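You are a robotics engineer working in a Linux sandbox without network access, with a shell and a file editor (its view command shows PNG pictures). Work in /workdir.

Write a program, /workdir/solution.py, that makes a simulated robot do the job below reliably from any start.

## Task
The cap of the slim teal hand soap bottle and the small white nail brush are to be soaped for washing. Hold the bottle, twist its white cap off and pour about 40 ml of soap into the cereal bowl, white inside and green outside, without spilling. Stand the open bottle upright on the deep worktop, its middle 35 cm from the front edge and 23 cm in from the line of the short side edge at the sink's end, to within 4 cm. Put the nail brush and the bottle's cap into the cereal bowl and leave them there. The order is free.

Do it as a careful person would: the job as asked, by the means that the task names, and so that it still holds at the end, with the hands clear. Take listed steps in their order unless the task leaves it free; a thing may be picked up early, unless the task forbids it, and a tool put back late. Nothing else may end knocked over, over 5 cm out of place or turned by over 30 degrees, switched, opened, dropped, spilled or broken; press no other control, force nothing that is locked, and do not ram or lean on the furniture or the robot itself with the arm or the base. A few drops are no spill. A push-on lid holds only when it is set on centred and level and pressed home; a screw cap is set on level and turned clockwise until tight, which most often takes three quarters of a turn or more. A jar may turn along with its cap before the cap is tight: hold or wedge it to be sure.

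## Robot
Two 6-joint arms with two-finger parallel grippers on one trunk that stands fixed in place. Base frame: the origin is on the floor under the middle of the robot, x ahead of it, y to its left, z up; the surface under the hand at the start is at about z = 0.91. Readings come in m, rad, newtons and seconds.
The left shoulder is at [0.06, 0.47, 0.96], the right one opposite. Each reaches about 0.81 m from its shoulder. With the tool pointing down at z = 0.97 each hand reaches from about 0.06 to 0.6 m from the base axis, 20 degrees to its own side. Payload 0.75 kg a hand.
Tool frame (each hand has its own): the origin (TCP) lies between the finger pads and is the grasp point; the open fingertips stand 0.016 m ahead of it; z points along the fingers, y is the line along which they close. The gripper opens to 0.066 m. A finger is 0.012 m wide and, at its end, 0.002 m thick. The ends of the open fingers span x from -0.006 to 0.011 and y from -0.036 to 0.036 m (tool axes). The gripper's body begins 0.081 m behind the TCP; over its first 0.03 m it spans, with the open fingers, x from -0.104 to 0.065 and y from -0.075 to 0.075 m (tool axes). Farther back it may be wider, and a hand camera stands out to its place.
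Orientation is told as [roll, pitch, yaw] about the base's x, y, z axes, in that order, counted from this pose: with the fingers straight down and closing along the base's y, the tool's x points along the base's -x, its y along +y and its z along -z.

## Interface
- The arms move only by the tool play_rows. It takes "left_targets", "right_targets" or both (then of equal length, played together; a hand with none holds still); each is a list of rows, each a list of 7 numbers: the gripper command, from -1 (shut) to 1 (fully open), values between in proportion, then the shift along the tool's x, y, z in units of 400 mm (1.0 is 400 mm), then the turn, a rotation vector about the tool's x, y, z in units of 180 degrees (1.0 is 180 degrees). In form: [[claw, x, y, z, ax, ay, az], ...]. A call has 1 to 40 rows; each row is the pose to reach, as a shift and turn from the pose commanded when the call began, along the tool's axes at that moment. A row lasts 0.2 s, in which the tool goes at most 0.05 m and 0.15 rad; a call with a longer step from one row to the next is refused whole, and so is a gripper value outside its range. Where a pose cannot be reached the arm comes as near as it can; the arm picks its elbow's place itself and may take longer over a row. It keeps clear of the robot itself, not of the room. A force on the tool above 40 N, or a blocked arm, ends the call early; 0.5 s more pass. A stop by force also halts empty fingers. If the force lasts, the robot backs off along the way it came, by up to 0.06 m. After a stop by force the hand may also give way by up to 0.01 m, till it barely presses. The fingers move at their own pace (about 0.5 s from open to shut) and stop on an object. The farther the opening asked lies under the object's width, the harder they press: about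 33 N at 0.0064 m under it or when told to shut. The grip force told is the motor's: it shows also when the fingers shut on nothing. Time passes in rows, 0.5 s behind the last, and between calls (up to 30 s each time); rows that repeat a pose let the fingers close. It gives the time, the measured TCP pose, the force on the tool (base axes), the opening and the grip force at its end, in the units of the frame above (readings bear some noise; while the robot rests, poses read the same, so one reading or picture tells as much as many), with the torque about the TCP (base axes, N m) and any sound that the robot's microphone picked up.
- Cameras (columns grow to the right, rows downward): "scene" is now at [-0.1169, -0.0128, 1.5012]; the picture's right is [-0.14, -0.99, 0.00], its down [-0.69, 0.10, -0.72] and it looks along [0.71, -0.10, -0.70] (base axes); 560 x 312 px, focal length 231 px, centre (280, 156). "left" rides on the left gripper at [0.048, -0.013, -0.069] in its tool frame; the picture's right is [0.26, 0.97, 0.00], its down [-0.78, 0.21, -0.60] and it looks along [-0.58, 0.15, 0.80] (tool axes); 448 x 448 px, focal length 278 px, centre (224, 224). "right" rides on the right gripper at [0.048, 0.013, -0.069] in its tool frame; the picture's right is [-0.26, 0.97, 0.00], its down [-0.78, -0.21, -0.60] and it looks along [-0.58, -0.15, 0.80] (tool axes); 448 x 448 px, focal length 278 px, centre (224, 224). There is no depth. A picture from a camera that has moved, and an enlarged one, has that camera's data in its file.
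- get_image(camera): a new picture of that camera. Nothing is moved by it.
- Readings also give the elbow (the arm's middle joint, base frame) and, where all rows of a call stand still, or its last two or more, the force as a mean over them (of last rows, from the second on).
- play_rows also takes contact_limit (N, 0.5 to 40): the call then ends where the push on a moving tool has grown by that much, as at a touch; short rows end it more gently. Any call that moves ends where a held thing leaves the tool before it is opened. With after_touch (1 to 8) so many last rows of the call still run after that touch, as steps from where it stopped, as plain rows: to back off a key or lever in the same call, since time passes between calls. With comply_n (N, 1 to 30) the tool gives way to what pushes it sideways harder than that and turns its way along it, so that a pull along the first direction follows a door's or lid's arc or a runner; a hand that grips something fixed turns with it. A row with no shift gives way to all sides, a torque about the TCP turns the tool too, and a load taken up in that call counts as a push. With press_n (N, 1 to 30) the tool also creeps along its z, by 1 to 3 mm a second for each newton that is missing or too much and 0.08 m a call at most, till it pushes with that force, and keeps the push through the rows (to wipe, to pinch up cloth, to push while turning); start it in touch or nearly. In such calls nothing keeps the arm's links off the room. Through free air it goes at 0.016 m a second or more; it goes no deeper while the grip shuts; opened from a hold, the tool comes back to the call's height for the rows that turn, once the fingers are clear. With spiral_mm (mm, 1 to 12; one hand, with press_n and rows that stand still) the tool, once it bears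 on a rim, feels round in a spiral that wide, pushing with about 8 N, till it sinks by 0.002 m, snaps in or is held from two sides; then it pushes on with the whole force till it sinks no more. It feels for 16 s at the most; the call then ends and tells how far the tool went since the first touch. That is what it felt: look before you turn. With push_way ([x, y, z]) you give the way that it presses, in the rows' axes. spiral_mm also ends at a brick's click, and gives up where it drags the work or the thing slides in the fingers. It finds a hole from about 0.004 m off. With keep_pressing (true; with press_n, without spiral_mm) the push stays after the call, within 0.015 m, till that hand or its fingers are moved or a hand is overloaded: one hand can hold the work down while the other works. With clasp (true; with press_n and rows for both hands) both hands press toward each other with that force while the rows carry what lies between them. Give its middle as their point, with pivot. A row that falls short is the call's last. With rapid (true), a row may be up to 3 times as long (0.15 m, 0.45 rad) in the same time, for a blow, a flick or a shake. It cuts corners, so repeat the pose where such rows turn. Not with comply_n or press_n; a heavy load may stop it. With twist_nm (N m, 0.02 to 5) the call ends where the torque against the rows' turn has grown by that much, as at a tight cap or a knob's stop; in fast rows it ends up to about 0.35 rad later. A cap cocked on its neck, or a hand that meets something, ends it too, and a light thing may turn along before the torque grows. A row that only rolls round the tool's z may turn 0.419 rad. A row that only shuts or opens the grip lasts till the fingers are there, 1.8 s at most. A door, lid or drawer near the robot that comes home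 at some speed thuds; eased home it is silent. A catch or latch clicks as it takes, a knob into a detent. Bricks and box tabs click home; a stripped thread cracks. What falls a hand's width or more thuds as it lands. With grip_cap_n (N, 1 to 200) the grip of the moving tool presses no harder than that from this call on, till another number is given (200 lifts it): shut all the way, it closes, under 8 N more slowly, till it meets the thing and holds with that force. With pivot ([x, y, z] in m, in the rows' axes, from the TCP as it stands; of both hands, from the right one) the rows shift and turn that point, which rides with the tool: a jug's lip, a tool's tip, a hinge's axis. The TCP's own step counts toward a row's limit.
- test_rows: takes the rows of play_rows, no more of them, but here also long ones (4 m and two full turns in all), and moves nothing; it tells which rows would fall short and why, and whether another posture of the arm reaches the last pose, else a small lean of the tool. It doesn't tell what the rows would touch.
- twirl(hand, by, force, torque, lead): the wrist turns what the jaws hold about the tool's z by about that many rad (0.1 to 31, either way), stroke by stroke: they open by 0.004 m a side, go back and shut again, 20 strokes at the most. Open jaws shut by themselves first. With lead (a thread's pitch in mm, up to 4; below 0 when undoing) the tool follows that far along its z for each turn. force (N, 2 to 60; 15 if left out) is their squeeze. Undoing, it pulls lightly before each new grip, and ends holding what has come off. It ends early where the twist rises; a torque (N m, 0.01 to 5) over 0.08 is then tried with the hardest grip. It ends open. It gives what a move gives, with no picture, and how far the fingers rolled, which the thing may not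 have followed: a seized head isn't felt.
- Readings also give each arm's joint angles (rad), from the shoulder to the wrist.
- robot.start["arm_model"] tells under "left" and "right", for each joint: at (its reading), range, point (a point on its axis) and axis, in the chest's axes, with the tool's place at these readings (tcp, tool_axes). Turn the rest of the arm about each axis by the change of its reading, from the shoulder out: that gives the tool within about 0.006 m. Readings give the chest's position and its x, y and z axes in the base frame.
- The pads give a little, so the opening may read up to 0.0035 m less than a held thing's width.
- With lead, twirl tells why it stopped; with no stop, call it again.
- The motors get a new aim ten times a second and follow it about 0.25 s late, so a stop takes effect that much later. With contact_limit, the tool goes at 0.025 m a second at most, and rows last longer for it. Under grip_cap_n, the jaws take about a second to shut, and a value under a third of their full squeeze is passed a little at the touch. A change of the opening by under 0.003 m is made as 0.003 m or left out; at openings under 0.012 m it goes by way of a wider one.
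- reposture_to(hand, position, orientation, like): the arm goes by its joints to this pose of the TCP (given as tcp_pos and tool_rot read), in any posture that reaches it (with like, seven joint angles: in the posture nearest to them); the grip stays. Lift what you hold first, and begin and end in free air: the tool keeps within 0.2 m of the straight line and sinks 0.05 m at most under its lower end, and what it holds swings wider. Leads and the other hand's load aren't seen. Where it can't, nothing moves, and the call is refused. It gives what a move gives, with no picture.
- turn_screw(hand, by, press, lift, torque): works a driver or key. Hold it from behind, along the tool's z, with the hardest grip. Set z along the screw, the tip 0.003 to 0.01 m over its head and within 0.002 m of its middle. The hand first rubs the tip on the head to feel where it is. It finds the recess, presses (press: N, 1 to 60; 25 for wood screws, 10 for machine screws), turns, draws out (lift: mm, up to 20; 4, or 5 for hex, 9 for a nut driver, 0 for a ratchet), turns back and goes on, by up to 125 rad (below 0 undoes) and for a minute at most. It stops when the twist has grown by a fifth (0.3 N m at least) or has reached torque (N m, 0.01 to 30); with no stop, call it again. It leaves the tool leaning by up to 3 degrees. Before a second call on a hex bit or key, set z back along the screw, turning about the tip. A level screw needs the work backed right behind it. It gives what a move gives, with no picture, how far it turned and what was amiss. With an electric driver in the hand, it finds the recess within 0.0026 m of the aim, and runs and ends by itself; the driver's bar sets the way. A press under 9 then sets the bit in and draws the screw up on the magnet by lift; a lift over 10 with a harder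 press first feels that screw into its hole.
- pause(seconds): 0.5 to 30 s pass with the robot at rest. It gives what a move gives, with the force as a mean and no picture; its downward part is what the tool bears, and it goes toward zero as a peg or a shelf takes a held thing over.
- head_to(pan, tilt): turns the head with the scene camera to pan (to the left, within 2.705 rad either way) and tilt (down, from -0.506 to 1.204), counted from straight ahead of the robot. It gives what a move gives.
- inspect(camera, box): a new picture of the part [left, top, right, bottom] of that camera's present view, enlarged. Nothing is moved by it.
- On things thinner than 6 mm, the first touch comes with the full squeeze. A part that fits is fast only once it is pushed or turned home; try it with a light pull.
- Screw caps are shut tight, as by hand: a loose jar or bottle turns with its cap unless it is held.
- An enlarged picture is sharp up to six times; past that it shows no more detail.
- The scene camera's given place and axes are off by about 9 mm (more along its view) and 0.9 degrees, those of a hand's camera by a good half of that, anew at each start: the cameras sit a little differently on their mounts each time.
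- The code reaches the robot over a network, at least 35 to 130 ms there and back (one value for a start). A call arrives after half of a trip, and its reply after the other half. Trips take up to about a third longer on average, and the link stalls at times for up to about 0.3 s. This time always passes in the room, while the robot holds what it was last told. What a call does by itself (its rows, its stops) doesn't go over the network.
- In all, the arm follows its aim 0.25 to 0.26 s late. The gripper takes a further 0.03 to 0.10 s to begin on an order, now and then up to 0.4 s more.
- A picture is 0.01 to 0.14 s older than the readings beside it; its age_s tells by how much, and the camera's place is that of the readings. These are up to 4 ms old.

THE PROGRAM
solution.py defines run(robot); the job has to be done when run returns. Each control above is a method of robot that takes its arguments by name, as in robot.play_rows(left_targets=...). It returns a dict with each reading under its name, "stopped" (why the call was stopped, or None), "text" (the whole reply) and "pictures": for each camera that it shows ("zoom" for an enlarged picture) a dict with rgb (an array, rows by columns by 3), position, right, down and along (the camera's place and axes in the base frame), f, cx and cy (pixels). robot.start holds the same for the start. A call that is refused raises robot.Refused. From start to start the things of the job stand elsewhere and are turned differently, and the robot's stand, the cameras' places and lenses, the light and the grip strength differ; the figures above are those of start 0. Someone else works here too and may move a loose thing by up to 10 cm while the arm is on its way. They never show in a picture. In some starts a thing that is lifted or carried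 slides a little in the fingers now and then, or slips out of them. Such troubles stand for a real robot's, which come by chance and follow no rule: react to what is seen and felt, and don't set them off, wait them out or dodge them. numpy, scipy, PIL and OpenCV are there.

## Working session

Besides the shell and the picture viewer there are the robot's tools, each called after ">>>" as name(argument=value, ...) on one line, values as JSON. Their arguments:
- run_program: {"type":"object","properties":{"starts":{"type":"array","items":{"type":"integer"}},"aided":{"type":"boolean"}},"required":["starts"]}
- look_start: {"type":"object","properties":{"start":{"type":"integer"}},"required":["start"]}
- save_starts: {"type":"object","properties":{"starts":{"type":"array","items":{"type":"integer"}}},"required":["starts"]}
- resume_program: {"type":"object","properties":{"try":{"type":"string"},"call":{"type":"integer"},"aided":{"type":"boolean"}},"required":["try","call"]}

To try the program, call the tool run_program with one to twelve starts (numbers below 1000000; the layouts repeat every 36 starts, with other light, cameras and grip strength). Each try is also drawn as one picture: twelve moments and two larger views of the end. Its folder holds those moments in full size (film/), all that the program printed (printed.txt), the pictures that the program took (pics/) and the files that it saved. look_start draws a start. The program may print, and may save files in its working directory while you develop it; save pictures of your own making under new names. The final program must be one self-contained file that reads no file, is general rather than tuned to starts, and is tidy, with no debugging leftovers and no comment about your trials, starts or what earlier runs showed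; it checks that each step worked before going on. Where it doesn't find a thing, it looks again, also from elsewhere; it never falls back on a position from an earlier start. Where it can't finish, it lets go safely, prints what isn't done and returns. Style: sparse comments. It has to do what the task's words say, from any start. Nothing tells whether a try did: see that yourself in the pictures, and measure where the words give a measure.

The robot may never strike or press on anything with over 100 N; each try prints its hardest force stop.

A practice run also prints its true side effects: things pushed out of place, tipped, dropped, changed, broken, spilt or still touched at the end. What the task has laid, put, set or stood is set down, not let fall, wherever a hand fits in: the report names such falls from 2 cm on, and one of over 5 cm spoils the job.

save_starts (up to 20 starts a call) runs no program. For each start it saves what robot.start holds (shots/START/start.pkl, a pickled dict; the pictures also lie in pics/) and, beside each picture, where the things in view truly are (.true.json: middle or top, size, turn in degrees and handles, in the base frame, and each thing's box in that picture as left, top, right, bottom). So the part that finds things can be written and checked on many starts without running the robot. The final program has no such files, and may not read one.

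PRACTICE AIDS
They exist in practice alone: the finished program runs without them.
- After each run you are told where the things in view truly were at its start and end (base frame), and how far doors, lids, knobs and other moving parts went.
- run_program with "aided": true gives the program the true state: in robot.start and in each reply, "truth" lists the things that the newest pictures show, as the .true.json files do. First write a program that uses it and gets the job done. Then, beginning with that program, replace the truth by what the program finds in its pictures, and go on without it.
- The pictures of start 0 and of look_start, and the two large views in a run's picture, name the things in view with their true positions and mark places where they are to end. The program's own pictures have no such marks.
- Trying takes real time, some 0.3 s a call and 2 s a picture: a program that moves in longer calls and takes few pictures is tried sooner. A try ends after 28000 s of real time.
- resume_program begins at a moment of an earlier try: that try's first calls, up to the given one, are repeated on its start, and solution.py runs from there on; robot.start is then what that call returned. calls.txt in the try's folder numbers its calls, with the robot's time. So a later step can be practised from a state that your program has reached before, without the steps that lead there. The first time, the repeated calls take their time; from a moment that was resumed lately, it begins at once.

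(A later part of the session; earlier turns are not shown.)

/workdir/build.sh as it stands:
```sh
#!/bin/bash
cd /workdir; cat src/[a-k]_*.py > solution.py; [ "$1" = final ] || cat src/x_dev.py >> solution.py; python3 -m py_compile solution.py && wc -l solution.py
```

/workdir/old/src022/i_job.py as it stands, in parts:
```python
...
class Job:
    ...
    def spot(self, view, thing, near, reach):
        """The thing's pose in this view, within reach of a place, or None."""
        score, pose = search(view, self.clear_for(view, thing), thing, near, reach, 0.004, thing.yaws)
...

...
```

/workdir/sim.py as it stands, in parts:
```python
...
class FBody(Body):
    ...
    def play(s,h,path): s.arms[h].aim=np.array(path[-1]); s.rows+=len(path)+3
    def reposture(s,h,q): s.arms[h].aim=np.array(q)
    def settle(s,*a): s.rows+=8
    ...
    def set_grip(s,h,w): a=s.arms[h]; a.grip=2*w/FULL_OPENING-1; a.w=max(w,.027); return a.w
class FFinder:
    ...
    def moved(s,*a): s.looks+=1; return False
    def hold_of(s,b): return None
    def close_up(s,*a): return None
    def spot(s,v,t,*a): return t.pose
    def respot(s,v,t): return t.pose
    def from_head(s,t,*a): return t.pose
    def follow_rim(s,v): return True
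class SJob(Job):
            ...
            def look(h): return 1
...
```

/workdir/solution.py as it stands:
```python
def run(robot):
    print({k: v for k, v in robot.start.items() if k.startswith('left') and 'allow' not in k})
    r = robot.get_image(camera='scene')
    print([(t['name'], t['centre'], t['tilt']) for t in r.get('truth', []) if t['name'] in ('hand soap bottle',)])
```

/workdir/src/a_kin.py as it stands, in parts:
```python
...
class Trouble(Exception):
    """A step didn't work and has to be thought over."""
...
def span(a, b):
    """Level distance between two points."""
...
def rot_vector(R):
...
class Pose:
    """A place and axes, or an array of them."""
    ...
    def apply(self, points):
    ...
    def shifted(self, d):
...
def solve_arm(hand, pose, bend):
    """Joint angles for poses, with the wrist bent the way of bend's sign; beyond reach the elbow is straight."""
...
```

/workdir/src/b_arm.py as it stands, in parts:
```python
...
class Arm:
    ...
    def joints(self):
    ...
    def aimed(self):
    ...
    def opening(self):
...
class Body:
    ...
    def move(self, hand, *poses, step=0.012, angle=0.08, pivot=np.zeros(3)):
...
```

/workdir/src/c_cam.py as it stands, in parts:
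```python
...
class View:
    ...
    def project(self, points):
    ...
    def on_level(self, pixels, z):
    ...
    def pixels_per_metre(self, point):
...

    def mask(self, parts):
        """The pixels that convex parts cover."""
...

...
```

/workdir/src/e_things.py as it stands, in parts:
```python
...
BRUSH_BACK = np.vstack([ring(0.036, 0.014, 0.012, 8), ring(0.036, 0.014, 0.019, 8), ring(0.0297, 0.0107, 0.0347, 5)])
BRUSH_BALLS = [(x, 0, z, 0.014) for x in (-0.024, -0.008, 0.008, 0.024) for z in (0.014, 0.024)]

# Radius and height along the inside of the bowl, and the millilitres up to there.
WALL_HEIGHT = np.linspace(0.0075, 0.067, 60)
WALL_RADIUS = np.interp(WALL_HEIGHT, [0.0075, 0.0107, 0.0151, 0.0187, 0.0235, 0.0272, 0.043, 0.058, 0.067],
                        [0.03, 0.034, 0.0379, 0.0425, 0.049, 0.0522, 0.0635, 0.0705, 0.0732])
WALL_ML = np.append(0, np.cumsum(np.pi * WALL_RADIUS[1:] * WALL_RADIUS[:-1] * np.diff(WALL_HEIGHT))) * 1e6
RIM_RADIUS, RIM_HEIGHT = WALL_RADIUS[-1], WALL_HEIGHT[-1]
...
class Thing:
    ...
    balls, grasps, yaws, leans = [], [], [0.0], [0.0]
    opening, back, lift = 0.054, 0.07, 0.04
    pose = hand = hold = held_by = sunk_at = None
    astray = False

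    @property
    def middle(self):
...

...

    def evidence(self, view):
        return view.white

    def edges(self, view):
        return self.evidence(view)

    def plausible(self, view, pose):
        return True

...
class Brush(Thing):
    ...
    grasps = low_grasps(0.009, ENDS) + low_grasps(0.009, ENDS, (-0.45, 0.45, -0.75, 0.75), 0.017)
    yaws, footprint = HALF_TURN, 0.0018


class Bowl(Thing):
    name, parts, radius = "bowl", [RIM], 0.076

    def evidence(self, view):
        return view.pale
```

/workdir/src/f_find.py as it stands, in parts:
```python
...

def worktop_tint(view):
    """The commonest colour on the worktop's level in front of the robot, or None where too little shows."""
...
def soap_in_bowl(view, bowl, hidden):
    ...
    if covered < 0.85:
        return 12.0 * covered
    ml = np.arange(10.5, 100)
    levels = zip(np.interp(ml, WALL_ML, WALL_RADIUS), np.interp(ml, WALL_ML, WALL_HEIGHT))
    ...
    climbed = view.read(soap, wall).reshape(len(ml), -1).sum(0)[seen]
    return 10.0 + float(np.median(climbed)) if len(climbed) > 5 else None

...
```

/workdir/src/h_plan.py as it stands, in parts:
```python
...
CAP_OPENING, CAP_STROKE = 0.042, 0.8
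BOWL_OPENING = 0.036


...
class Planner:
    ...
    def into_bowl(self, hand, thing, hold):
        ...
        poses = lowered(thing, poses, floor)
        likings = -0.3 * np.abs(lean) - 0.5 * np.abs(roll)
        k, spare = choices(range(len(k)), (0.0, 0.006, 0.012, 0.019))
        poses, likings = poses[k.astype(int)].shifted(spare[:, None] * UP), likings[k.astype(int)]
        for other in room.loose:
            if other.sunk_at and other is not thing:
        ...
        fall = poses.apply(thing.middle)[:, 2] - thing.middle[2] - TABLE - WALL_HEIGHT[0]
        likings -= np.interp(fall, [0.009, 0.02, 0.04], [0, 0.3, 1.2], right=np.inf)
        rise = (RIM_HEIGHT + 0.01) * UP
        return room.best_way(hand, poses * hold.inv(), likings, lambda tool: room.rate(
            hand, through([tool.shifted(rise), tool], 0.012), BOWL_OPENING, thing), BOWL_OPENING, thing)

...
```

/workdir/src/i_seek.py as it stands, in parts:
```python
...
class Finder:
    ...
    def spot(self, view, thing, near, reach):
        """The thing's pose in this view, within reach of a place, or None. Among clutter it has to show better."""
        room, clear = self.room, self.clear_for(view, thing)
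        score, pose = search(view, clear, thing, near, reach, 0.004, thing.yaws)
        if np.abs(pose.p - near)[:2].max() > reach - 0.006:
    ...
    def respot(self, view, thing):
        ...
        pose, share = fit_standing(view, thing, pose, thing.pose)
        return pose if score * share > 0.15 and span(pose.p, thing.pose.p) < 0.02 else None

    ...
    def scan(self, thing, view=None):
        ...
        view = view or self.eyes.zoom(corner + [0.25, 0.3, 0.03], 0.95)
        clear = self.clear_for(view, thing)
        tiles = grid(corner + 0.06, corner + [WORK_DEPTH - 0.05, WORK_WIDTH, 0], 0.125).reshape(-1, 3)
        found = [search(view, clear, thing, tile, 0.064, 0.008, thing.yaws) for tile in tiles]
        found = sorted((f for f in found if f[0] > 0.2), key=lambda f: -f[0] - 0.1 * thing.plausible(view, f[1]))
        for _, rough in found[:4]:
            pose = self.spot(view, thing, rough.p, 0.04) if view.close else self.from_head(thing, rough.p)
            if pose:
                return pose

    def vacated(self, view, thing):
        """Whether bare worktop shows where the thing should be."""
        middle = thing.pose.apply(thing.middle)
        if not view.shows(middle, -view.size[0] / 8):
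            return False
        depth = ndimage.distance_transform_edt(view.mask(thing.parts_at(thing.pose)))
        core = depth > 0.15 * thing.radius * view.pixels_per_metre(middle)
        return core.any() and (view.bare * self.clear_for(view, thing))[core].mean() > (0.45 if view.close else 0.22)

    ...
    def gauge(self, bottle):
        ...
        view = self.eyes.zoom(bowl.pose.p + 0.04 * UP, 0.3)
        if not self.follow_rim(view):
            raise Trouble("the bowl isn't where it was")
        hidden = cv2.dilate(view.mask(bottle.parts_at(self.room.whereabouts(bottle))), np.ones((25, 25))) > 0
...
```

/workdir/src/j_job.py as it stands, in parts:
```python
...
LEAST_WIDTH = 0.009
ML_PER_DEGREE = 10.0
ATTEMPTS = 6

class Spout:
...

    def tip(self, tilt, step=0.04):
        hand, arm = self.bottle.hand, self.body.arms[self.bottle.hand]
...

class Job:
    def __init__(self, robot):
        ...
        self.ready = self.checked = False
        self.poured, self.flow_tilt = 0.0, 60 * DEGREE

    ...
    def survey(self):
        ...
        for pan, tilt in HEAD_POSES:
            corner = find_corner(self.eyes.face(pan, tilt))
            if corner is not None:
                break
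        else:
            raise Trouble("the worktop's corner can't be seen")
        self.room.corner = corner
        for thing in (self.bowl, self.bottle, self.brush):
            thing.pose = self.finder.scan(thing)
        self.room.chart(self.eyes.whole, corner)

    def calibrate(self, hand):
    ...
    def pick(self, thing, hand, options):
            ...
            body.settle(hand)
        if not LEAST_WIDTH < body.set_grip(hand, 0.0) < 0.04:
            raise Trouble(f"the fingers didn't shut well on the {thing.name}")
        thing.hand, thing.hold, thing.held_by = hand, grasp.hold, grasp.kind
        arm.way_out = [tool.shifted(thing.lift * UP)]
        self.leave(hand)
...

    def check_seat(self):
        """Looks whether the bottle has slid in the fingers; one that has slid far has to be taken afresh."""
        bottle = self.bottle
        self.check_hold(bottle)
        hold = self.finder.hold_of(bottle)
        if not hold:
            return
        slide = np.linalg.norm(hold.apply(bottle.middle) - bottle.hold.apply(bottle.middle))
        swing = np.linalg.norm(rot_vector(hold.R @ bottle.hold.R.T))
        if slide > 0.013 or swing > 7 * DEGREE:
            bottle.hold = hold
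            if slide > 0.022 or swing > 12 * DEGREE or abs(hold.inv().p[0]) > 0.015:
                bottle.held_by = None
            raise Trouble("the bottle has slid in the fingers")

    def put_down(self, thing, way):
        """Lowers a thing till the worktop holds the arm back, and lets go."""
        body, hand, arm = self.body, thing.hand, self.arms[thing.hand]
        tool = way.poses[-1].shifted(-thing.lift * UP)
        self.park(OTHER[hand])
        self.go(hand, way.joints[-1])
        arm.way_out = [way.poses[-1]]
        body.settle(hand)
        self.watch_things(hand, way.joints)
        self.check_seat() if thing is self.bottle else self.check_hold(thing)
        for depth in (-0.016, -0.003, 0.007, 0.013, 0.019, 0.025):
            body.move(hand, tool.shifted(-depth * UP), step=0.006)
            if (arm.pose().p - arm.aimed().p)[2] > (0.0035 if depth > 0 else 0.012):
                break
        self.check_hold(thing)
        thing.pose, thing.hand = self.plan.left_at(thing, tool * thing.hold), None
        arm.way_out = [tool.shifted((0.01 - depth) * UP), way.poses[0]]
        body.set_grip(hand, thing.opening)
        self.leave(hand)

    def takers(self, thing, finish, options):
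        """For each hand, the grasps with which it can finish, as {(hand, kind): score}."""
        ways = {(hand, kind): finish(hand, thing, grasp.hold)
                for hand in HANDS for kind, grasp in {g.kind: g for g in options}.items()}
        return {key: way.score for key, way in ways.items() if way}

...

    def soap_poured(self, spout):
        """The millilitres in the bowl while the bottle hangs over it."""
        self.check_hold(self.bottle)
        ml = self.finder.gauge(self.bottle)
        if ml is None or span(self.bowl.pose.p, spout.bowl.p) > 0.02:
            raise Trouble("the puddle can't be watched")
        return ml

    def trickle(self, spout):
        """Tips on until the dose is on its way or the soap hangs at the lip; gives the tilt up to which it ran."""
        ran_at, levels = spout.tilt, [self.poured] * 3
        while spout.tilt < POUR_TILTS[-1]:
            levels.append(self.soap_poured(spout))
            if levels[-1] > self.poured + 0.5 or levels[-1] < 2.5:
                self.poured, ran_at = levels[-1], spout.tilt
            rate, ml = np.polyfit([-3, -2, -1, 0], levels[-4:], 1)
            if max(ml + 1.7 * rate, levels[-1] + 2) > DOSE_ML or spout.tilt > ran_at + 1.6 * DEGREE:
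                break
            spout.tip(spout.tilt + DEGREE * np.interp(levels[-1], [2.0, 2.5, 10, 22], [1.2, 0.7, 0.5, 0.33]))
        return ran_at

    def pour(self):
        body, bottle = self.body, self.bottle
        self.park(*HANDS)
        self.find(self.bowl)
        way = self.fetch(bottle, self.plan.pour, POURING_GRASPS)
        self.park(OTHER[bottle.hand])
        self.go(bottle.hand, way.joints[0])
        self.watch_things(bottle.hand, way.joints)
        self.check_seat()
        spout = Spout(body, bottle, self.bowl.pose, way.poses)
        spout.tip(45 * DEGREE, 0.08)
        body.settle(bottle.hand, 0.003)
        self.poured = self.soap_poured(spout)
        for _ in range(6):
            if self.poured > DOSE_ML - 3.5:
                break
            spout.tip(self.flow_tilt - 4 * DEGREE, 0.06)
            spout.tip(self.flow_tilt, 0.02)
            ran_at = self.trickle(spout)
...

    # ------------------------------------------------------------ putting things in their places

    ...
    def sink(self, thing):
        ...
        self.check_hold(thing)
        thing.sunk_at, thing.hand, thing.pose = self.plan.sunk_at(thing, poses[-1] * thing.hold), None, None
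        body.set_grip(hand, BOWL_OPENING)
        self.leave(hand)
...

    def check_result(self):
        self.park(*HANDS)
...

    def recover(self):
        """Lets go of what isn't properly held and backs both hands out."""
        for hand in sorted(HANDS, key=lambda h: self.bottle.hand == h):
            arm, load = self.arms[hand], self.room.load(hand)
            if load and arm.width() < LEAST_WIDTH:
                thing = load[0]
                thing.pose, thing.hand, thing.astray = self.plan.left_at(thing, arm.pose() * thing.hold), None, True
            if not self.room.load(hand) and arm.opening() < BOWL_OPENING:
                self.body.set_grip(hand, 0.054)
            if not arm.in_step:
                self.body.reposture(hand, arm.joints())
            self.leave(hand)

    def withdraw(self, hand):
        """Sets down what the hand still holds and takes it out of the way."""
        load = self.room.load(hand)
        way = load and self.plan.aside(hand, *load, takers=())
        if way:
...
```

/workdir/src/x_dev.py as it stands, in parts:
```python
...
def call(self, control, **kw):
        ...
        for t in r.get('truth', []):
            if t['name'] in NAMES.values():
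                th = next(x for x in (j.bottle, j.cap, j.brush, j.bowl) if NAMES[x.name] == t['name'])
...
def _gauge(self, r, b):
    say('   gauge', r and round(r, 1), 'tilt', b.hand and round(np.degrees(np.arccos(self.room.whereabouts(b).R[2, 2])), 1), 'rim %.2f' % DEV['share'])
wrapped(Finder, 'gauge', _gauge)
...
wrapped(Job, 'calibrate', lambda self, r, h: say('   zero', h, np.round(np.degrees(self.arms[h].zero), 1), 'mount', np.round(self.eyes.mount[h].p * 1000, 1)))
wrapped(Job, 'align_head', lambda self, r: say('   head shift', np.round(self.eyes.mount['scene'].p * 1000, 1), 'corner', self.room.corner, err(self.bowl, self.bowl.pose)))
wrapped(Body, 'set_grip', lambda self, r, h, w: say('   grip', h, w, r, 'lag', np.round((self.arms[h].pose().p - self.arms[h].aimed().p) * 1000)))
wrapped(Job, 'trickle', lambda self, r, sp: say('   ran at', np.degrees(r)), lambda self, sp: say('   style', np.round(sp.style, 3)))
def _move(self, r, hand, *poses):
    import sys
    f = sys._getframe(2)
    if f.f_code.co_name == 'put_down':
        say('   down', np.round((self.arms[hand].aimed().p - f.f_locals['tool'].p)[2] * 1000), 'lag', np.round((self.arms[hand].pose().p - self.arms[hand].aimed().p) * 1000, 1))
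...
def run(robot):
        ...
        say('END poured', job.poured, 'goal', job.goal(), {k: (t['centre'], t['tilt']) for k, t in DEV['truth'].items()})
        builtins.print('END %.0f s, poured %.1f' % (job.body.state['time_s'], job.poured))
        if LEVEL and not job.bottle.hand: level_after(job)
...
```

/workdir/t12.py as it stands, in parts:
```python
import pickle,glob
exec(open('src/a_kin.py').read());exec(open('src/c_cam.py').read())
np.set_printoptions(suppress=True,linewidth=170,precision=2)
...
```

View /workdir/v/a.png

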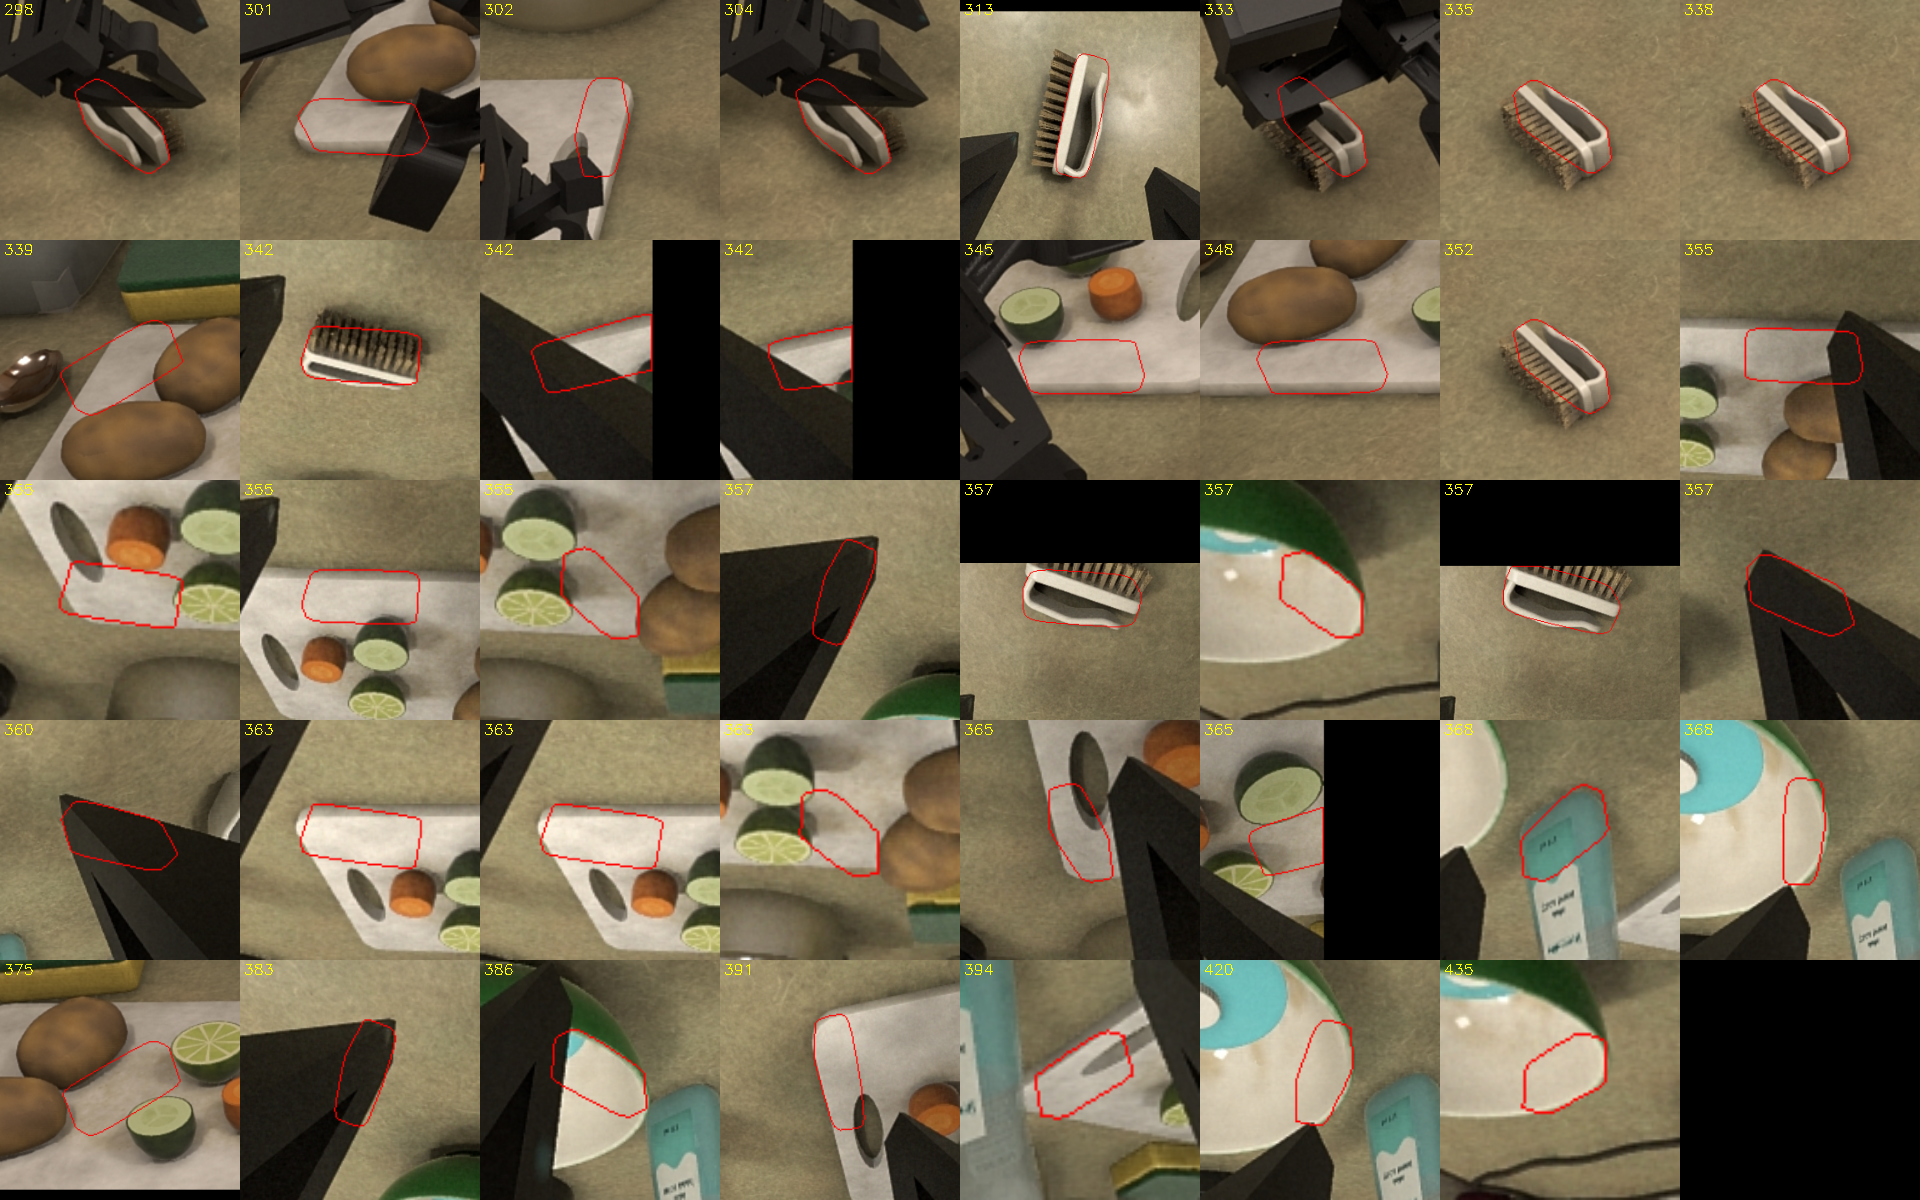

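```bash
cd /workdir; rm -rf old/src024; cp -r src old/src024; cat > ed.py <<'E'
def sub(path, old, new, n=1):
    p='/workdir/src/'+path; s=open(p).read()
    assert s.count(old)>=1, ('missing',path,old[:60])
    assert n is None or s.count(old)==n, ('count',s.count(old),old[:60])
    open(p,'w').write(s.replace(old,new))
def between(path, a, b, new):
    p='/workdir/src/'+path; s=open(p).read()
    i=s.index(a); j=s.index(b,i)
    open(p,'w').write(s[:i]+new+s[j:])
E
python3 - <<'E'
from ed import *
# things
sub('e_things.py','''BRUSH_BALLS = [(x, 0, z, 0.014) for x in (-0.024, -0.008, 0.008, 0.024) for z in (0.014, 0.024)]
''','''BRUSH_BALLS = [(x, 0, z, 0.014) for x in (-0.024, -0.008, 0.008, 0.024) for z in (0.014, 0.024)]
FALLEN_BRUSH = np.vstack([ring(0.035, 0.011, z, 5) for z in (0.003, 0.028)])
FALLEN_BRUSH_BALLS = [(x, y, 0.014, 0.014) for x in (-0.024, -0.008, 0.008, 0.024) for y in (-0.005, 0.005)]
''')
sub('e_things.py','WALL_ML = np.append(0, np.cumsum(np.pi * WALL_RADIUS[1:] * WALL_RADIUS[:-1] * np.diff(WALL_HEIGHT))) * 1e6',
 'WALL_ML = 3 + 1e6 * np.append(0, np.cumsum(np.pi * WALL_RADIUS[1:] * WALL_RADIUS[:-1] * np.diff(WALL_HEIGHT)))')
sub('e_things.py','''    opening, back, lift = 0.054, 0.07, 0.04
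    pose = hand = hold = held_by = sunk_at = None
    astray = False
''','''    opening, loose_opening, back, lift = 0.054, 0.036, 0.07, 0.04
    pose = hand = hold = held_by = held_width = sunk_at = None
    astray = fallen = False
''')
sub('e_things.py','''    def evidence(self, view):
        return view.white

    def edges(self, view):
        return self.evidence(view)
''','''    def fall(self):
        self.astray = self.fallen = True

    def evidence(self, view):
        return view.pale if view.close or self.fallen else view.white

    def edges(self, view):
        return view.hues if view.close or self.fallen else self.evidence(view)
''')
sub('e_things.py','''    def edges(self, view):
        return view.hues if view.close else self.evidence(view)

    def plausible(self, view, pose):
        axis''','''    def plausible(self, view, pose):
        axis''')
sub('e_things.py','''    yaws, footprint = HALF_TURN, 0.0018
''','''    yaws, footprint = HALF_TURN, 0.0018

    def fall(self):
        """On its flank it shows as a thin loop, with the bristles on either side of it."""
        super().fall()
        self.parts, self.balls = [FALLEN_BRUSH], FALLEN_BRUSH_BALLS
        self.opening, self.loose_opening = FULL_OPENING, 0.046

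    def evidence(self, view):
        return view.filled(view.pale, 0.013) if self.fallen else super().evidence(view)
''')
sub('e_things.py','''    def evidence(self, view):
        return view.pale
''','''    def evidence(self, view):
        return view.pale

    edges = evidence
''') if False else None
s=open('src/e_things.py').read()
assert s.endswith('''    def evidence(self, view):
        return view.pale
''')
open('src/e_things.py','w').write(s+'''
    def edges(self, view):
        return view.pale
''')
sub('c_cam.py','''    def mask(self, parts):''','''    def filled(self, image, gap):
        """The image with its gaps closed, up to that width on the worktop."""
        size = int(gap * self.pixels_per_metre(self.on_level(self.size / 2, TABLE))) | 1
        return cv2.morphologyEx(image, cv2.MORPH_CLOSE, cv2.getStructuringElement(cv2.MORPH_ELLIPSE, (size, size)))

    def mask(self, parts):''')
# finding
sub('f_find.py','''def worktop_tint(view):''','''def fit_rim(view, bowl):
    """The bowl's pose with the height left free, and the share of the rim that lies on an edge."""
    reaches = [max(r * view.pixels_per_metre(bowl.p), 2.0) for r in (0.012, 0.006, 0.004, 0.002, 0.0015)]
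    place, share = snap(view, view.pale, lambda x: [RIM + x], bowl.p, [0.012] * 3, reaches, view.clear)
    return Pose(place), share


def worktop_tint(view):''')
sub('f_find.py','''        return 12.0 * covered
    ml = np.arange(10.5, 100)''','''        return 15.0 * covered
    ml = np.arange(13.5, 100)''')
sub('f_find.py','return 10.0 + float(np.median(climbed))','return 13.0 + float(np.median(climbed))')
between('i_seek.py','        room, clear = self.room, self.clear_for(view, thing)\n        score, pose = search(view, clear, thing, near','    def respot','''        clear = self.clear_for(view, thing)
        score, pose = search(view, clear, thing, near, reach, 0.004, thing.yaws)
        if np.abs(pose.p - near)[:2].max() > reach - 0.006:
            score, pose = search(view, clear, thing, pose.p, 0.024, 0.004, thing.yaws)
        pose, share = fit_standing(view, thing, pose)
        return pose if score * share > self.proof_needed(view, thing, pose) else None

    def proof_needed(self, view, thing, pose):
        room = self.room
        if room.bare is None:
            return 0.45
        behind = view.on_level(view.project(pose.p + 0.02 * UP), TABLE)
        if room.cells(room.bare, pose.p) < 0.008 or room.cells(room.bare, behind) < 0.002:
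            return 0.55
        return 0.45 if not thing.plausible(view, pose) else 0.22 if thing.fallen else 0.3

''')
sub('i_seek.py','"""The thing\'s pose in this view, within reach of a place, or None. Among clutter it has to show better."""','"""The thing\'s pose in this view, within reach of a place, or None."""')
sub('i_seek.py','''    def proof_needed(self, view, thing, pose):
''','''    def proof_needed(self, view, thing, pose):
        """Among clutter a thing has to show better than on the bare worktop."""
''')
sub('i_seek.py','return pose if score * share > 0.15 and','return pose if score * share > 0.18 and')
between('i_seek.py','        if not self.follow_rim(view):\n            raise','    def hold_of','''        pose, share = fit_rim(view, bowl.pose)
        if share < 0.3 or span(pose.p, bowl.pose.p) > 0.02:
            bowl.astray = True
            raise Trouble("the bowl isn't where it was")
        hidden = cv2.dilate(view.mask(bottle.parts_at(self.room.whereabouts(bottle))), np.ones((25, 25))) > 0
        return soap_in_bowl(view, pose, hidden)

''')
# planning
sub('h_plan.py','BOWL_OPENING = 0.036\n','')
sub('h_plan.py','''        likings = -0.3 * np.abs(lean) - 0.5 * np.abs(roll)
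''','''        likings = -0.3 * np.abs(lean) - 0.5 * np.abs(roll)
        if isinstance(thing, Cap):
            likings += 12 * np.minimum(np.linalg.norm(spots - bowl.p, axis=1), 0.025)[k.astype(int)] - 0.3
''')
sub('h_plan.py','''        rise = (RIM_HEIGHT + 0.01) * UP
''','''        rise, opening = (RIM_HEIGHT + 0.01) * UP, thing.loose_opening
''')
sub('h_plan.py','0.012), BOWL_OPENING, thing), BOWL_OPENING, thing)','0.012), opening, thing), opening, thing)')
# job
sub('j_job.py','ML_PER_DEGREE = 10.0\n','')
between('j_job.py','    def tip(self, tilt, step=0.04):','class Job','''    def play(self, tilts):
        hand, arm = self.bottle.hand, self.body.arms[self.bottle.hand]
        back = self.poses(np.linspace(tilts[-1], 0, 8))
        self.tilt, arm.way_out = tilts[-1], [back[k] for k in range(1, 8) if tilts[-1] > 0]
        self.body.play(hand, solve_arm(hand, self.poses(tilts), arm.aim[4]))

    def tip(self, tilt):
        self.play(np.linspace(self.tilt, tilt, int(abs(tilt - self.tilt) / 0.08) + 2)[1:])

    def dip(self, tilt):
        """Tips to a tilt for a second, and back to where nothing runs."""
        self.tip(tilt - 7 * DEGREE) if tilt - self.tilt > 10 * DEGREE else None
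        self.play(tilt - DEGREE * np.array([4, 1.5, 0, 0, 0, 0, 0, 0, 3.5, 7, 7]))


''')
sub('j_job.py','''        self.tip(tilt - 7 * DEGREE) if tilt - self.tilt > 10 * DEGREE else None
''','''        if tilt - self.tilt > 10 * DEGREE:
            self.tip(tilt - 7 * DEGREE)
''')
sub('j_job.py','self.poured, self.flow_tilt = 0.0, 60 * DEGREE','self.poured, self.flow_tilt = 0.0, 70 * DEGREE')
between('j_job.py','    def soap_poured(self, spout):','    # ------------------------------------------------------------ putting things in their','''    def soap_poured(self, spout):
        """The millilitres in the bowl; where the bottle hides the puddle, it is tipped farther back."""
        self.check_hold(self.bottle)
        ml = self.finder.gauge(self.bottle)
        if ml is None:
            spout.tip(30 * DEGREE)
            ml = self.finder.gauge(self.bottle)
        if ml is None:
            raise Trouble("the puddle can't be watched")
        return ml

    def pour(self):
        """The soap is slow to show, so it is poured in dashes that get smaller, and measured after each."""
        body, bottle = self.body, self.bottle
        self.park(*HANDS)
        self.find(self.bowl)
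        way = self.fetch(bottle, self.plan.pour, POURING_GRASPS)
        self.park(OTHER[bottle.hand])
        self.go(bottle.hand, way.joints[0])
        self.watch_things(bottle.hand, way.joints)
        self.check_seat()
        spout = Spout(body, bottle, self.bowl.pose, way.poses)
        spout.tip(45 * DEGREE)
        body.settle(bottle.hand, 0.003)
        self.poured = self.soap_poured(spout)
        self.flow_tilt -= 3 * DEGREE
        while self.poured < DOSE_ML - 2 and self.flow_tilt < POUR_TILTS[-1]:
            self.flow_tilt += DEGREE * np.interp(self.poured, [0.5, 2, 13, 28], [2.0, 1.0, 0.6, 0.25])
            spout.dip(self.flow_tilt)
            self.poured = self.soap_poured(spout)
        spout.tip(spout.tilt - 10 * DEGREE)
        body.call("pause", seconds=2.0)
        self.poured = self.soap_poured(spout)
        spout.tip(0.0)
        body.call("pause", seconds=1.5)
        if self.poured < DOSE_ML - 5:
            raise Trouble("too little soap comes out")

''')
sub('j_job.py','''            corner = find_corner(self.eyes.face(pan, tilt))
            if corner is not None:
                break
        else:
            raise Trouble("the worktop's corner can't be seen")
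        self.room.corner = corner
        for thing in (self.bowl, self.bottle, self.brush):
            thing.pose = self.finder.scan(thing)
        self.room.chart(self.eyes.whole, corner)
''','''            self.room.corner = find_corner(self.eyes.face(pan, tilt))
            if self.room.corner is not None:
                break
        else:
            raise Trouble("the worktop's corner can't be seen")
        self.bowl.pose = self.finder.scan(self.bowl)
        if self.bowl.pose:
            self.range_head()
        for thing in (self.bottle, self.brush):
            thing.pose = self.finder.scan(thing)
        self.room.chart(self.eyes.whole, self.room.corner)

    def range_head(self):
        """Shifts the head's camera along its line of sight till the bowl shows at its true size."""
        view = self.eyes.zoom(self.bowl.pose.p + 0.04 * UP, 0.3)
        pose, share = fit_rim(view, self.bowl.pose)
        if share > 0.8:
            sight = pose.p + RIM_HEIGHT * UP - view.pose.p
            shift = sight * (TABLE - pose.p[2]) / sight[2]
            self.eyes.shift_head(shift)
            self.bowl.pose, corner = pose.shifted(shift), find_corner(self.eyes.whole)
            self.room.corner = self.room.corner if corner is None else corner
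''')
sub('j_job.py','''        if not LEAST_WIDTH < body.set_grip(hand, 0.0) < 0.04:
            raise Trouble(f"the fingers didn't shut well on the {thing.name}")
        thing.hand, thing.hold, thing.held_by = hand, grasp.hold, grasp.kind
''','''        if not LEAST_WIDTH < body.set_grip(hand, 0.0) < thing.loose_opening:
            raise Trouble(f"the fingers didn't shut well on the {thing.name}")
        thing.hand, thing.hold, thing.held_by, thing.held_width = hand, grasp.hold, grasp.kind, arm.width()
''')
between('j_job.py','    def check_seat(self):','    def takers','''    def check_seat(self):
        """Looks whether the bottle has slid in the fingers. As it tapers, even a small slide changes their opening."""
        bottle, width = self.bottle, self.arms[self.bottle.hand].width()
        self.check_hold(bottle)
        hold = self.finder.hold_of(bottle)
        if not hold:
            return
        slide = np.linalg.norm(hold.apply(bottle.middle) - bottle.hold.apply(bottle.middle))
        swing = np.linalg.norm(rot_vector(hold.R @ bottle.hold.R.T))
        if max(slide / 0.012, swing / (6 * DEGREE)) > (1.0 if abs(width - bottle.held_width) > 0.001 else 2.2):
            bottle.hold, bottle.held_width, fingers = hold, width, hold.inv().p
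            if abs(fingers[0]) > 0.015 or fingers[2] > 0.112:
                bottle.held_by = None
            raise Trouble("the bottle has slid in the fingers")

    def lower(self, hand, tool):
        """Goes down in steps till the worktop holds the hand back; gives the last pose aimed at."""
        arm, heights = self.arms[hand], []
        for depth in np.arange(-0.016, 0.04, 0.008):
            self.body.move(hand, tool.shifted(-depth * UP), step=0.006)
            heights.append(arm.pose().p[2] - tool.p[2])
            sunk = -np.diff(heights)
            if len(sunk) and sunk[-1] < 0.004 and heights[-1] < 0.007 or len(sunk) > 1 and sunk[-2:].sum() < 0.006:
                break
        return arm.aimed()

    def put_down(self, thing, way):
        body, hand, arm = self.body, thing.hand, self.arms[thing.hand]
        tool = way.poses[-1].shifted(-thing.lift * UP)
        self.park(OTHER[hand])
        self.go(hand, way.joints[-1])
        arm.way_out = [way.poses[-1]]
        body.settle(hand)
        self.watch_things(hand, way.joints)
        self.check_seat() if thing is self.bottle else self.check_hold(thing)
        pressed = self.lower(hand, tool)
        self.check_hold(thing)
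        thing.pose, thing.hand = self.plan.left_at(thing, tool * thing.hold), None
        arm.way_out = [pressed.shifted(0.012 * UP), way.poses[0]]
        body.set_grip(hand, thing.opening)
        self.leave(hand)

''')
sub('j_job.py','body.set_grip(hand, BOWL_OPENING)','body.set_grip(hand, thing.loose_opening)')
between('j_job.py','    def recover(self):','    def withdraw','''    def recover(self):
        """Lets go of what isn't properly held and backs both hands out."""
        for hand in sorted(HANDS, key=lambda h: self.bottle.hand == h):
            arm, load = self.arms[hand], self.room.load(hand)
            lost = load and arm.width() < LEAST_WIDTH and load[0]
            if lost:
                lost.pose, lost.hand = self.plan.left_at(lost, arm.pose() * lost.hold), None
                lost.fall()
            if not self.room.load(hand) and arm.opening() < LEAST_WIDTH:
                self.body.set_grip(hand, 0.054)
            if not arm.in_step:
                self.body.reposture(hand, arm.joints())
            self.leave(hand)
            if lost and lost is not self.bottle and span(lost.pose.p, self.bowl.pose.p) < RIM_RADIUS:
                self.check_sunk(lost, hand, lost.pose)

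''')
between('j_job.py','        thing.sunk_at, thing.hand, thing.pose = self.plan.sunk_at','    def check_result','''        thing.hand = None
        body.set_grip(hand, thing.loose_opening)
        self.check_sunk(thing, hand, poses[-1] * thing.hold)

    def check_sunk(self, thing, hand, let_go_at):
        """Backs out of the bowl and looks whether the thing lies in it."""
        def views():
            yield self.eyes.look(hand)
            self.park(hand)
            yield self.finder.close_up(self.bowl, self.bowl.pose.p)
            for other in self.free_hands():
                yield self.look_from_hand(other, self.bowl.pose.p + 0.02 * UP)

        thing.sunk_at, thing.pose = self.plan.sunk_at(thing, let_go_at), None
        self.leave(hand)
        if not any(view and lies_in_soap(view, self.bowl.pose, thing) for view in views()):
            thing.sunk_at = None
            thing.fall()
            raise Trouble(f"the {thing.name} doesn't show in the bowl")

''')
# dev
sub('x_dev.py',"wrapped(Job, 'trickle', lambda self, r, sp: say('   ran at', np.degrees(r)), lambda self, sp: say('   style', np.round(sp.style, 3)))\n",
"""wrapped(Spout, 'dip', lambda self, r, t: DEV.update(dip=np.degrees(t)))
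def true_corner():
    t = DEV.get('top'); return np.array([t[0] - .39, t[1] - .65, .91]) if t else np.zeros(3)
def _errs(self, r):
    say('   errors corner', np.round((self.room.corner - true_corner())[:2] * 1000), *[t.name + ' ' + err(t, t.pose) for t in (self.bowl, self.bottle, self.brush)], 'head', np.round(self.eyes.mount['scene'].p * 1000, 1))
wrapped(Job, 'survey', _errs); wrapped(Job, 'align_head', _errs)
_fitrim = fit_rim
def fit_rim(view, bowl):
    r = _fitrim(view, bowl); DEV['share'] = r[1]; DEV['rimz'] = (r[0].p[2] - TABLE) * 1000; keep('rim', view, fit=(r[0].p, r[0].R)); return r
""")
sub('x_dev.py',"""wrapped(Job, 'align_head', lambda self, r: say('   head shift', np.round(self.eyes.mount['scene'].p * 1000, 1), 'corner', self.room.corner, err(self.bowl, self.bowl.pose)))\n""","")
sub('x_dev.py',"""'tilt', b.hand and round(np.degrees(np.arccos(self.room.whereabouts(b).R[2, 2])), 1), 'rim %.2f' % DEV['share'])""","""'dip %.1f' % DEV.get('dip', 0), 'rim %.2f z %.1f' % (DEV['share'], DEV['rimz']))""")
sub('x_dev.py',"""            if t['name'] in NAMES.values():""","""            if t['name'] == 'deep worktop': DEV['top'] = t.get('top') or t.get('centre')
            if t['name'] in NAMES.values():""")
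sub('x_dev.py',"f.f_code.co_name == 'put_down'","f.f_code.co_name == 'lower'")
sub('x_dev.py',"""        builtins.print('END %.0f s, poured %.1f' % (job.body.state['time_s'], job.poured))""","""        builtins.print('END %.0f s, poured %.1f' % (job.body.state['time_s'], job.poured), 'off goal %.0f' % (1000 * span(np.array(tr('bottle')['centre']), true_corner() + GOAL_FROM_CORNER)) if tr('bottle') else '')""")
E
grep -n "BOWL_OPENING\|shows_in_bowl\|TABLE =" src/* sim.py; python3 -c "
import json,glob
d=json.load(open(glob.glob('shots/0/*scene*.true.json')[0] if glob.glob('shots/0/*scene*.true.json') else glob.glob('shots/0/pics/*scene*.true.json')[0])); d=d if isinstance(d,list) else d['things']; print([t for t in d if 'worktop' in t['name']])"; ./build.sh
```

```text
src/a_kin.py:16:TABLE = 0.91
sim.py:50:    def shows_in_bowl(s,t,h): s.log.append('f%.0f'%(((s.arms[h].aimed()*t.hold).apply(t.middle)[2]-RIM_HEIGHT-.01-t.middle[2]-TABLE-WALL_HEIGHT[0])*1000)); return True
[{'name': 'deep worktop', 'top': [0.64, 0.42, 0.91], 'size': [1.26, 0.74], 'yaw': -90.0}]
2163 solution.py
```

```bash
cd /workdir; cat sim.py
```

```text
"""Plan-level simulation: kinematic body, true sight."""
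import pickle,glob,time,sys,builtins
src=''.join(open(f).read() for f in sorted(glob.glob('/workdir/src/[a-k]_*.py'))); exec(compile(src,'sol','exec'),globals())
np.set_printoptions(suppress=True,linewidth=190,precision=2)
L=pickle.load(open('layouts.pkl','rb'))
def mk(d):
    v=View.__new__(View); v.__dict__.update(d); v.pose=Pose(*v.pose); v.close=False; return v
D={int(r.split('start')[1]):{k:mk(d) for k,d in V.items()} for r,T,V in pickle.load(open('sc.pkl','rb'))}
class FArm(Arm):
    def __init__(s,h): s.hand=h; s.aim=PARK.copy(); s.grip=1.; s.way_out=[]; s.in_step=True; s.w=.066
    def pose(s): return s.aimed().shifted(0.004*UP)
    def width(s): return s.w
class FBody(Body):
    def __init__(s): s.arms={h:FArm(h) for h in HANDS}; s.rows=0
    def play(s,h,path): s.arms[h].aim=np.array(path[-1]); s.rows+=len(path)+3
    def reposture(s,h,q): s.arms[h].aim=np.array(q)
    def settle(s,*a): s.rows+=8
    def call(s,*a,**k): pass
    def set_grip(s,h,w): a=s.arms[h]; a.grip=2*w/FULL_OPENING-1; a.w=max(w,.027); return a.w
class FFinder:
    looks=0
    def moved(s,*a): s.looks+=1; return False
    def hold_of(s,b): return None
    def close_up(s,*a): return None
    def spot(s,v,t,*a): return t.pose
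    def respot(s,v,t): return t.pose
    def from_head(s,t,*a): return t.pose
    def follow_rim(s,v): return True
class SJob(Job):
    def __init__(s,i,seed=None):
        s.body=FBody(); s.arms=s.body.arms; s.log=[]; s.low=9
        s.bowl,s.bottle,s.cap,s.brush=Bowl(),Bottle(),Cap(),Brush(); room=s.room=Room(s.arms,s.bowl,[s.bottle,s.cap,s.brush])
        def put(l): s.bowl.pose=standing(*l['bowl']); s.bottle.pose=standing(*l['bottle'],np.radians(l['byaw'])); s.brush.pose=standing(*l['brush'],np.radians(l['nyaw']))
        j=i if i in D else 0
        put(L[j]); v=D[j]['scene']; v.grade(worktop_tint(v)); room.chart(v,np.r_[L[j]['corner'],TABLE]); room.corner=np.r_[L[i]['corner'],TABLE]; put(L[i])
        class E:
            whole=v
            def look(h): return 1
        s.eyes=E; s.plan=Planner(room,E); s.finder=FFinder(); s.ready=True; s.checked=False; s.poured=0; s.flow_tilt=1.; s.note=''
        if seed:
            rng=np.random.default_rng(seed*100+i); t=[s.bowl,s.bottle,s.brush][(seed+i)%3]
            for _ in range(200):
                d=heading(rng.uniform(0,7))*rng.uniform(.05,.1); p=(t.pose.p+d)[None]
                if room.elbow_room(t,p)[0]>.02 and room.cells(room.bare,p)[0]>t.radius+.01 and (t is s.bottle or span(p[0],s.goal())>t.radius+.05) and p[0,0]<room.corner[0]+.42:
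                    t.pose=standing(*p[0,:2],t.pose.yaw()+rng.uniform(-.2,.2)); s.note='%s->%s'%(t.name[:4],p[0,:2]); break
    def reach_cap(s,h,seat): s.body.move(h,seat); s.arms[h].way_out=[seat.backed(.06)]
    def twist_off(s,h,x): s.body.set_grip(h,0); s.body.rows+=150
    def soap_poured(s,sp): return s.poured
    def trickle(s,sp): sp.tip(1.6); s.poured=40; s.body.rows+=150; return sp.tilt
    def shows_in_bowl(s,t,h): s.log.append('f%.0f'%(((s.arms[h].aimed()*t.hold).apply(t.middle)[2]-RIM_HEIGHT-.01-t.middle[2]-TABLE-WALL_HEIGHT[0])*1000)); return True
    def pick(s,t,h,o):
        w,g=s.plan.picks(t,t.pose,h,o)[0]; s.log.append('%s+%s%.1f'%(h[0].upper(),t.name[:2],w.score-g.liking)); s.low=min(s.low,w.score-g.liking); Job.pick(s,t,h,o)
    def put_down(s,t,w): s.log.append('-%s%.1f'%(t.name[:2],w.score)); Job.put_down(s,t,w)
    def fetch(s,t,f,o):
        w=Job.fetch(s,t,f,o); s.log.append('%s%s%.1f'%(t.hand[0],f.__name__[:4],w.score)); return w
def one(a):
    global print
    i,seed=a; j=SJob(i,seed); t0=time.process_time(); out=[]
    print=lambda *a: (j.log.append('['+' '.join(a).replace('Trouble in ','')[:90]+']'), out.append(a))
    try: j.run()
    except Exception as e:
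        import traceback; j.log.append(traceback.format_exc()); out.append(['Not done'])
    bad=any('Not done' in a[0] for a in out)
    return ('FAIL' if bad else 'warn' if out else 'ok  '),'%2d/%d %s cpu%.0f t%.0f looks%d off%.0f | '%(i,seed,j.note,time.process_time()-t0,j.body.rows*.2,j.finder.looks,span(j.bottle.pose.p,j.goal())*1000)+' '.join(j.log)
if __name__=='__main__':
    from multiprocessing import Pool
    seeds=[int(x) for x in sys.argv[1].split(',')]; starts=[int(x) for x in sys.argv[2].split(',')] if len(sys.argv)>2 else range(36)
    with Pool(2) as p:
        for r in p.imap(one,[(i,s) for s in seeds for i in starts]): builtins.print(*r,flush=True)
```

```bash
cd /workdir; export OMP_NUM_THREADS=1; python3 - <<'E'
s=open('sim.py').read()
s=s.replace("    def pose(s): return s.aimed().shifted(0.004*UP)\n","    def pose(s): return s.aimed()\n")
s=s.replace("""    def soap_poured(s,sp): return s.poured
    def trickle(s,sp): sp.tip(1.6); s.poured=40; s.body.rows+=150; return sp.tilt
""","""    def soap_poured(s,sp): return max(s.poured,(np.degrees(s.flow_tilt)-87)*10)
    def lower(s,h,tool): s.body.move(h,tool); return tool
""")
s=s.replace("s.flow_tilt=1.;","s.flow_tilt=1.2;")
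i=s.index("    def shows_in_bowl"); j=s.index("    def pick")
s=s[:i]+"""    def check_sunk(s,t,h,at):
        t.sunk_at,t.pose=s.plan.sunk_at(t,at),None; s.leave(h); m=at.apply(t.middle)
        s.log.append('f%.0f/r%.0f'%((m[2]-t.middle[2]-TABLE-WALL_HEIGHT[0])*1000,span(m,s.bowl.pose.p)*1000))
"""+s[j:]
open('sim.py','w').write(s)
E
python3 sim.py 0 > sim0.txt; cut -c1-4 sim0.txt | sort | uniq -c; grep -o "f-\?[0-9]*/r[0-9]*" sim0.txt | tr '\n' ' '; grep -v "^ok" sim0.txt | cut -c1-400
```

```text
     36 ok  
f12/r12 f17/r12 f16/r25 f15/r0 f21/r25 f17/r12 f14/r25 f16/r12 f15/r25 f12/r0 f12/r12 f15/r12 f17/r25 f15/r0 f10/r12 f16/r0 f10/r12 f17/r12 f17/r25 f23/r12 f14/r25 f10/r0 f23/r25 f23/r12 f10/r12 f15/r12 f12/r12 f15/r12 f10/r12 f22/r12 f12/r12 f14/r12 f17/r25 f15/r0 f17/r25 f15/r0 f10/r12 f17/r12 f10/r12 f17/r12 f17/r25 f15/r0 f15/r25 f10/r12 f12/r12 f16/r0 f14/r25 f16/r0 f12/r12 f17/r12 f17/r25 f10/r12 f32/r25 f30/r25 f10/r12 f16/r12 f20/r25 f17/r12 f10/r12 f17/r12 f16/r25 f22/r0 f17/r25 f15/r0 f12/r12 f16/r0 f16/r25 f15/r0 f4/r12 f23/r12 f14/r25 f16/r12 
```

```bash
cd /workdir; python3 - <<'E'
from ed import *
sub('h_plan.py','np.interp(fall, [0.009, 0.02, 0.04], [0, 0.3, 1.2], right=np.inf)','np.interp(fall, [0.009, 0.017, 0.04], [0, 0.2, 1.5], right=np.inf)')
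E
./build.sh
```

```text
2163 solution.py
```

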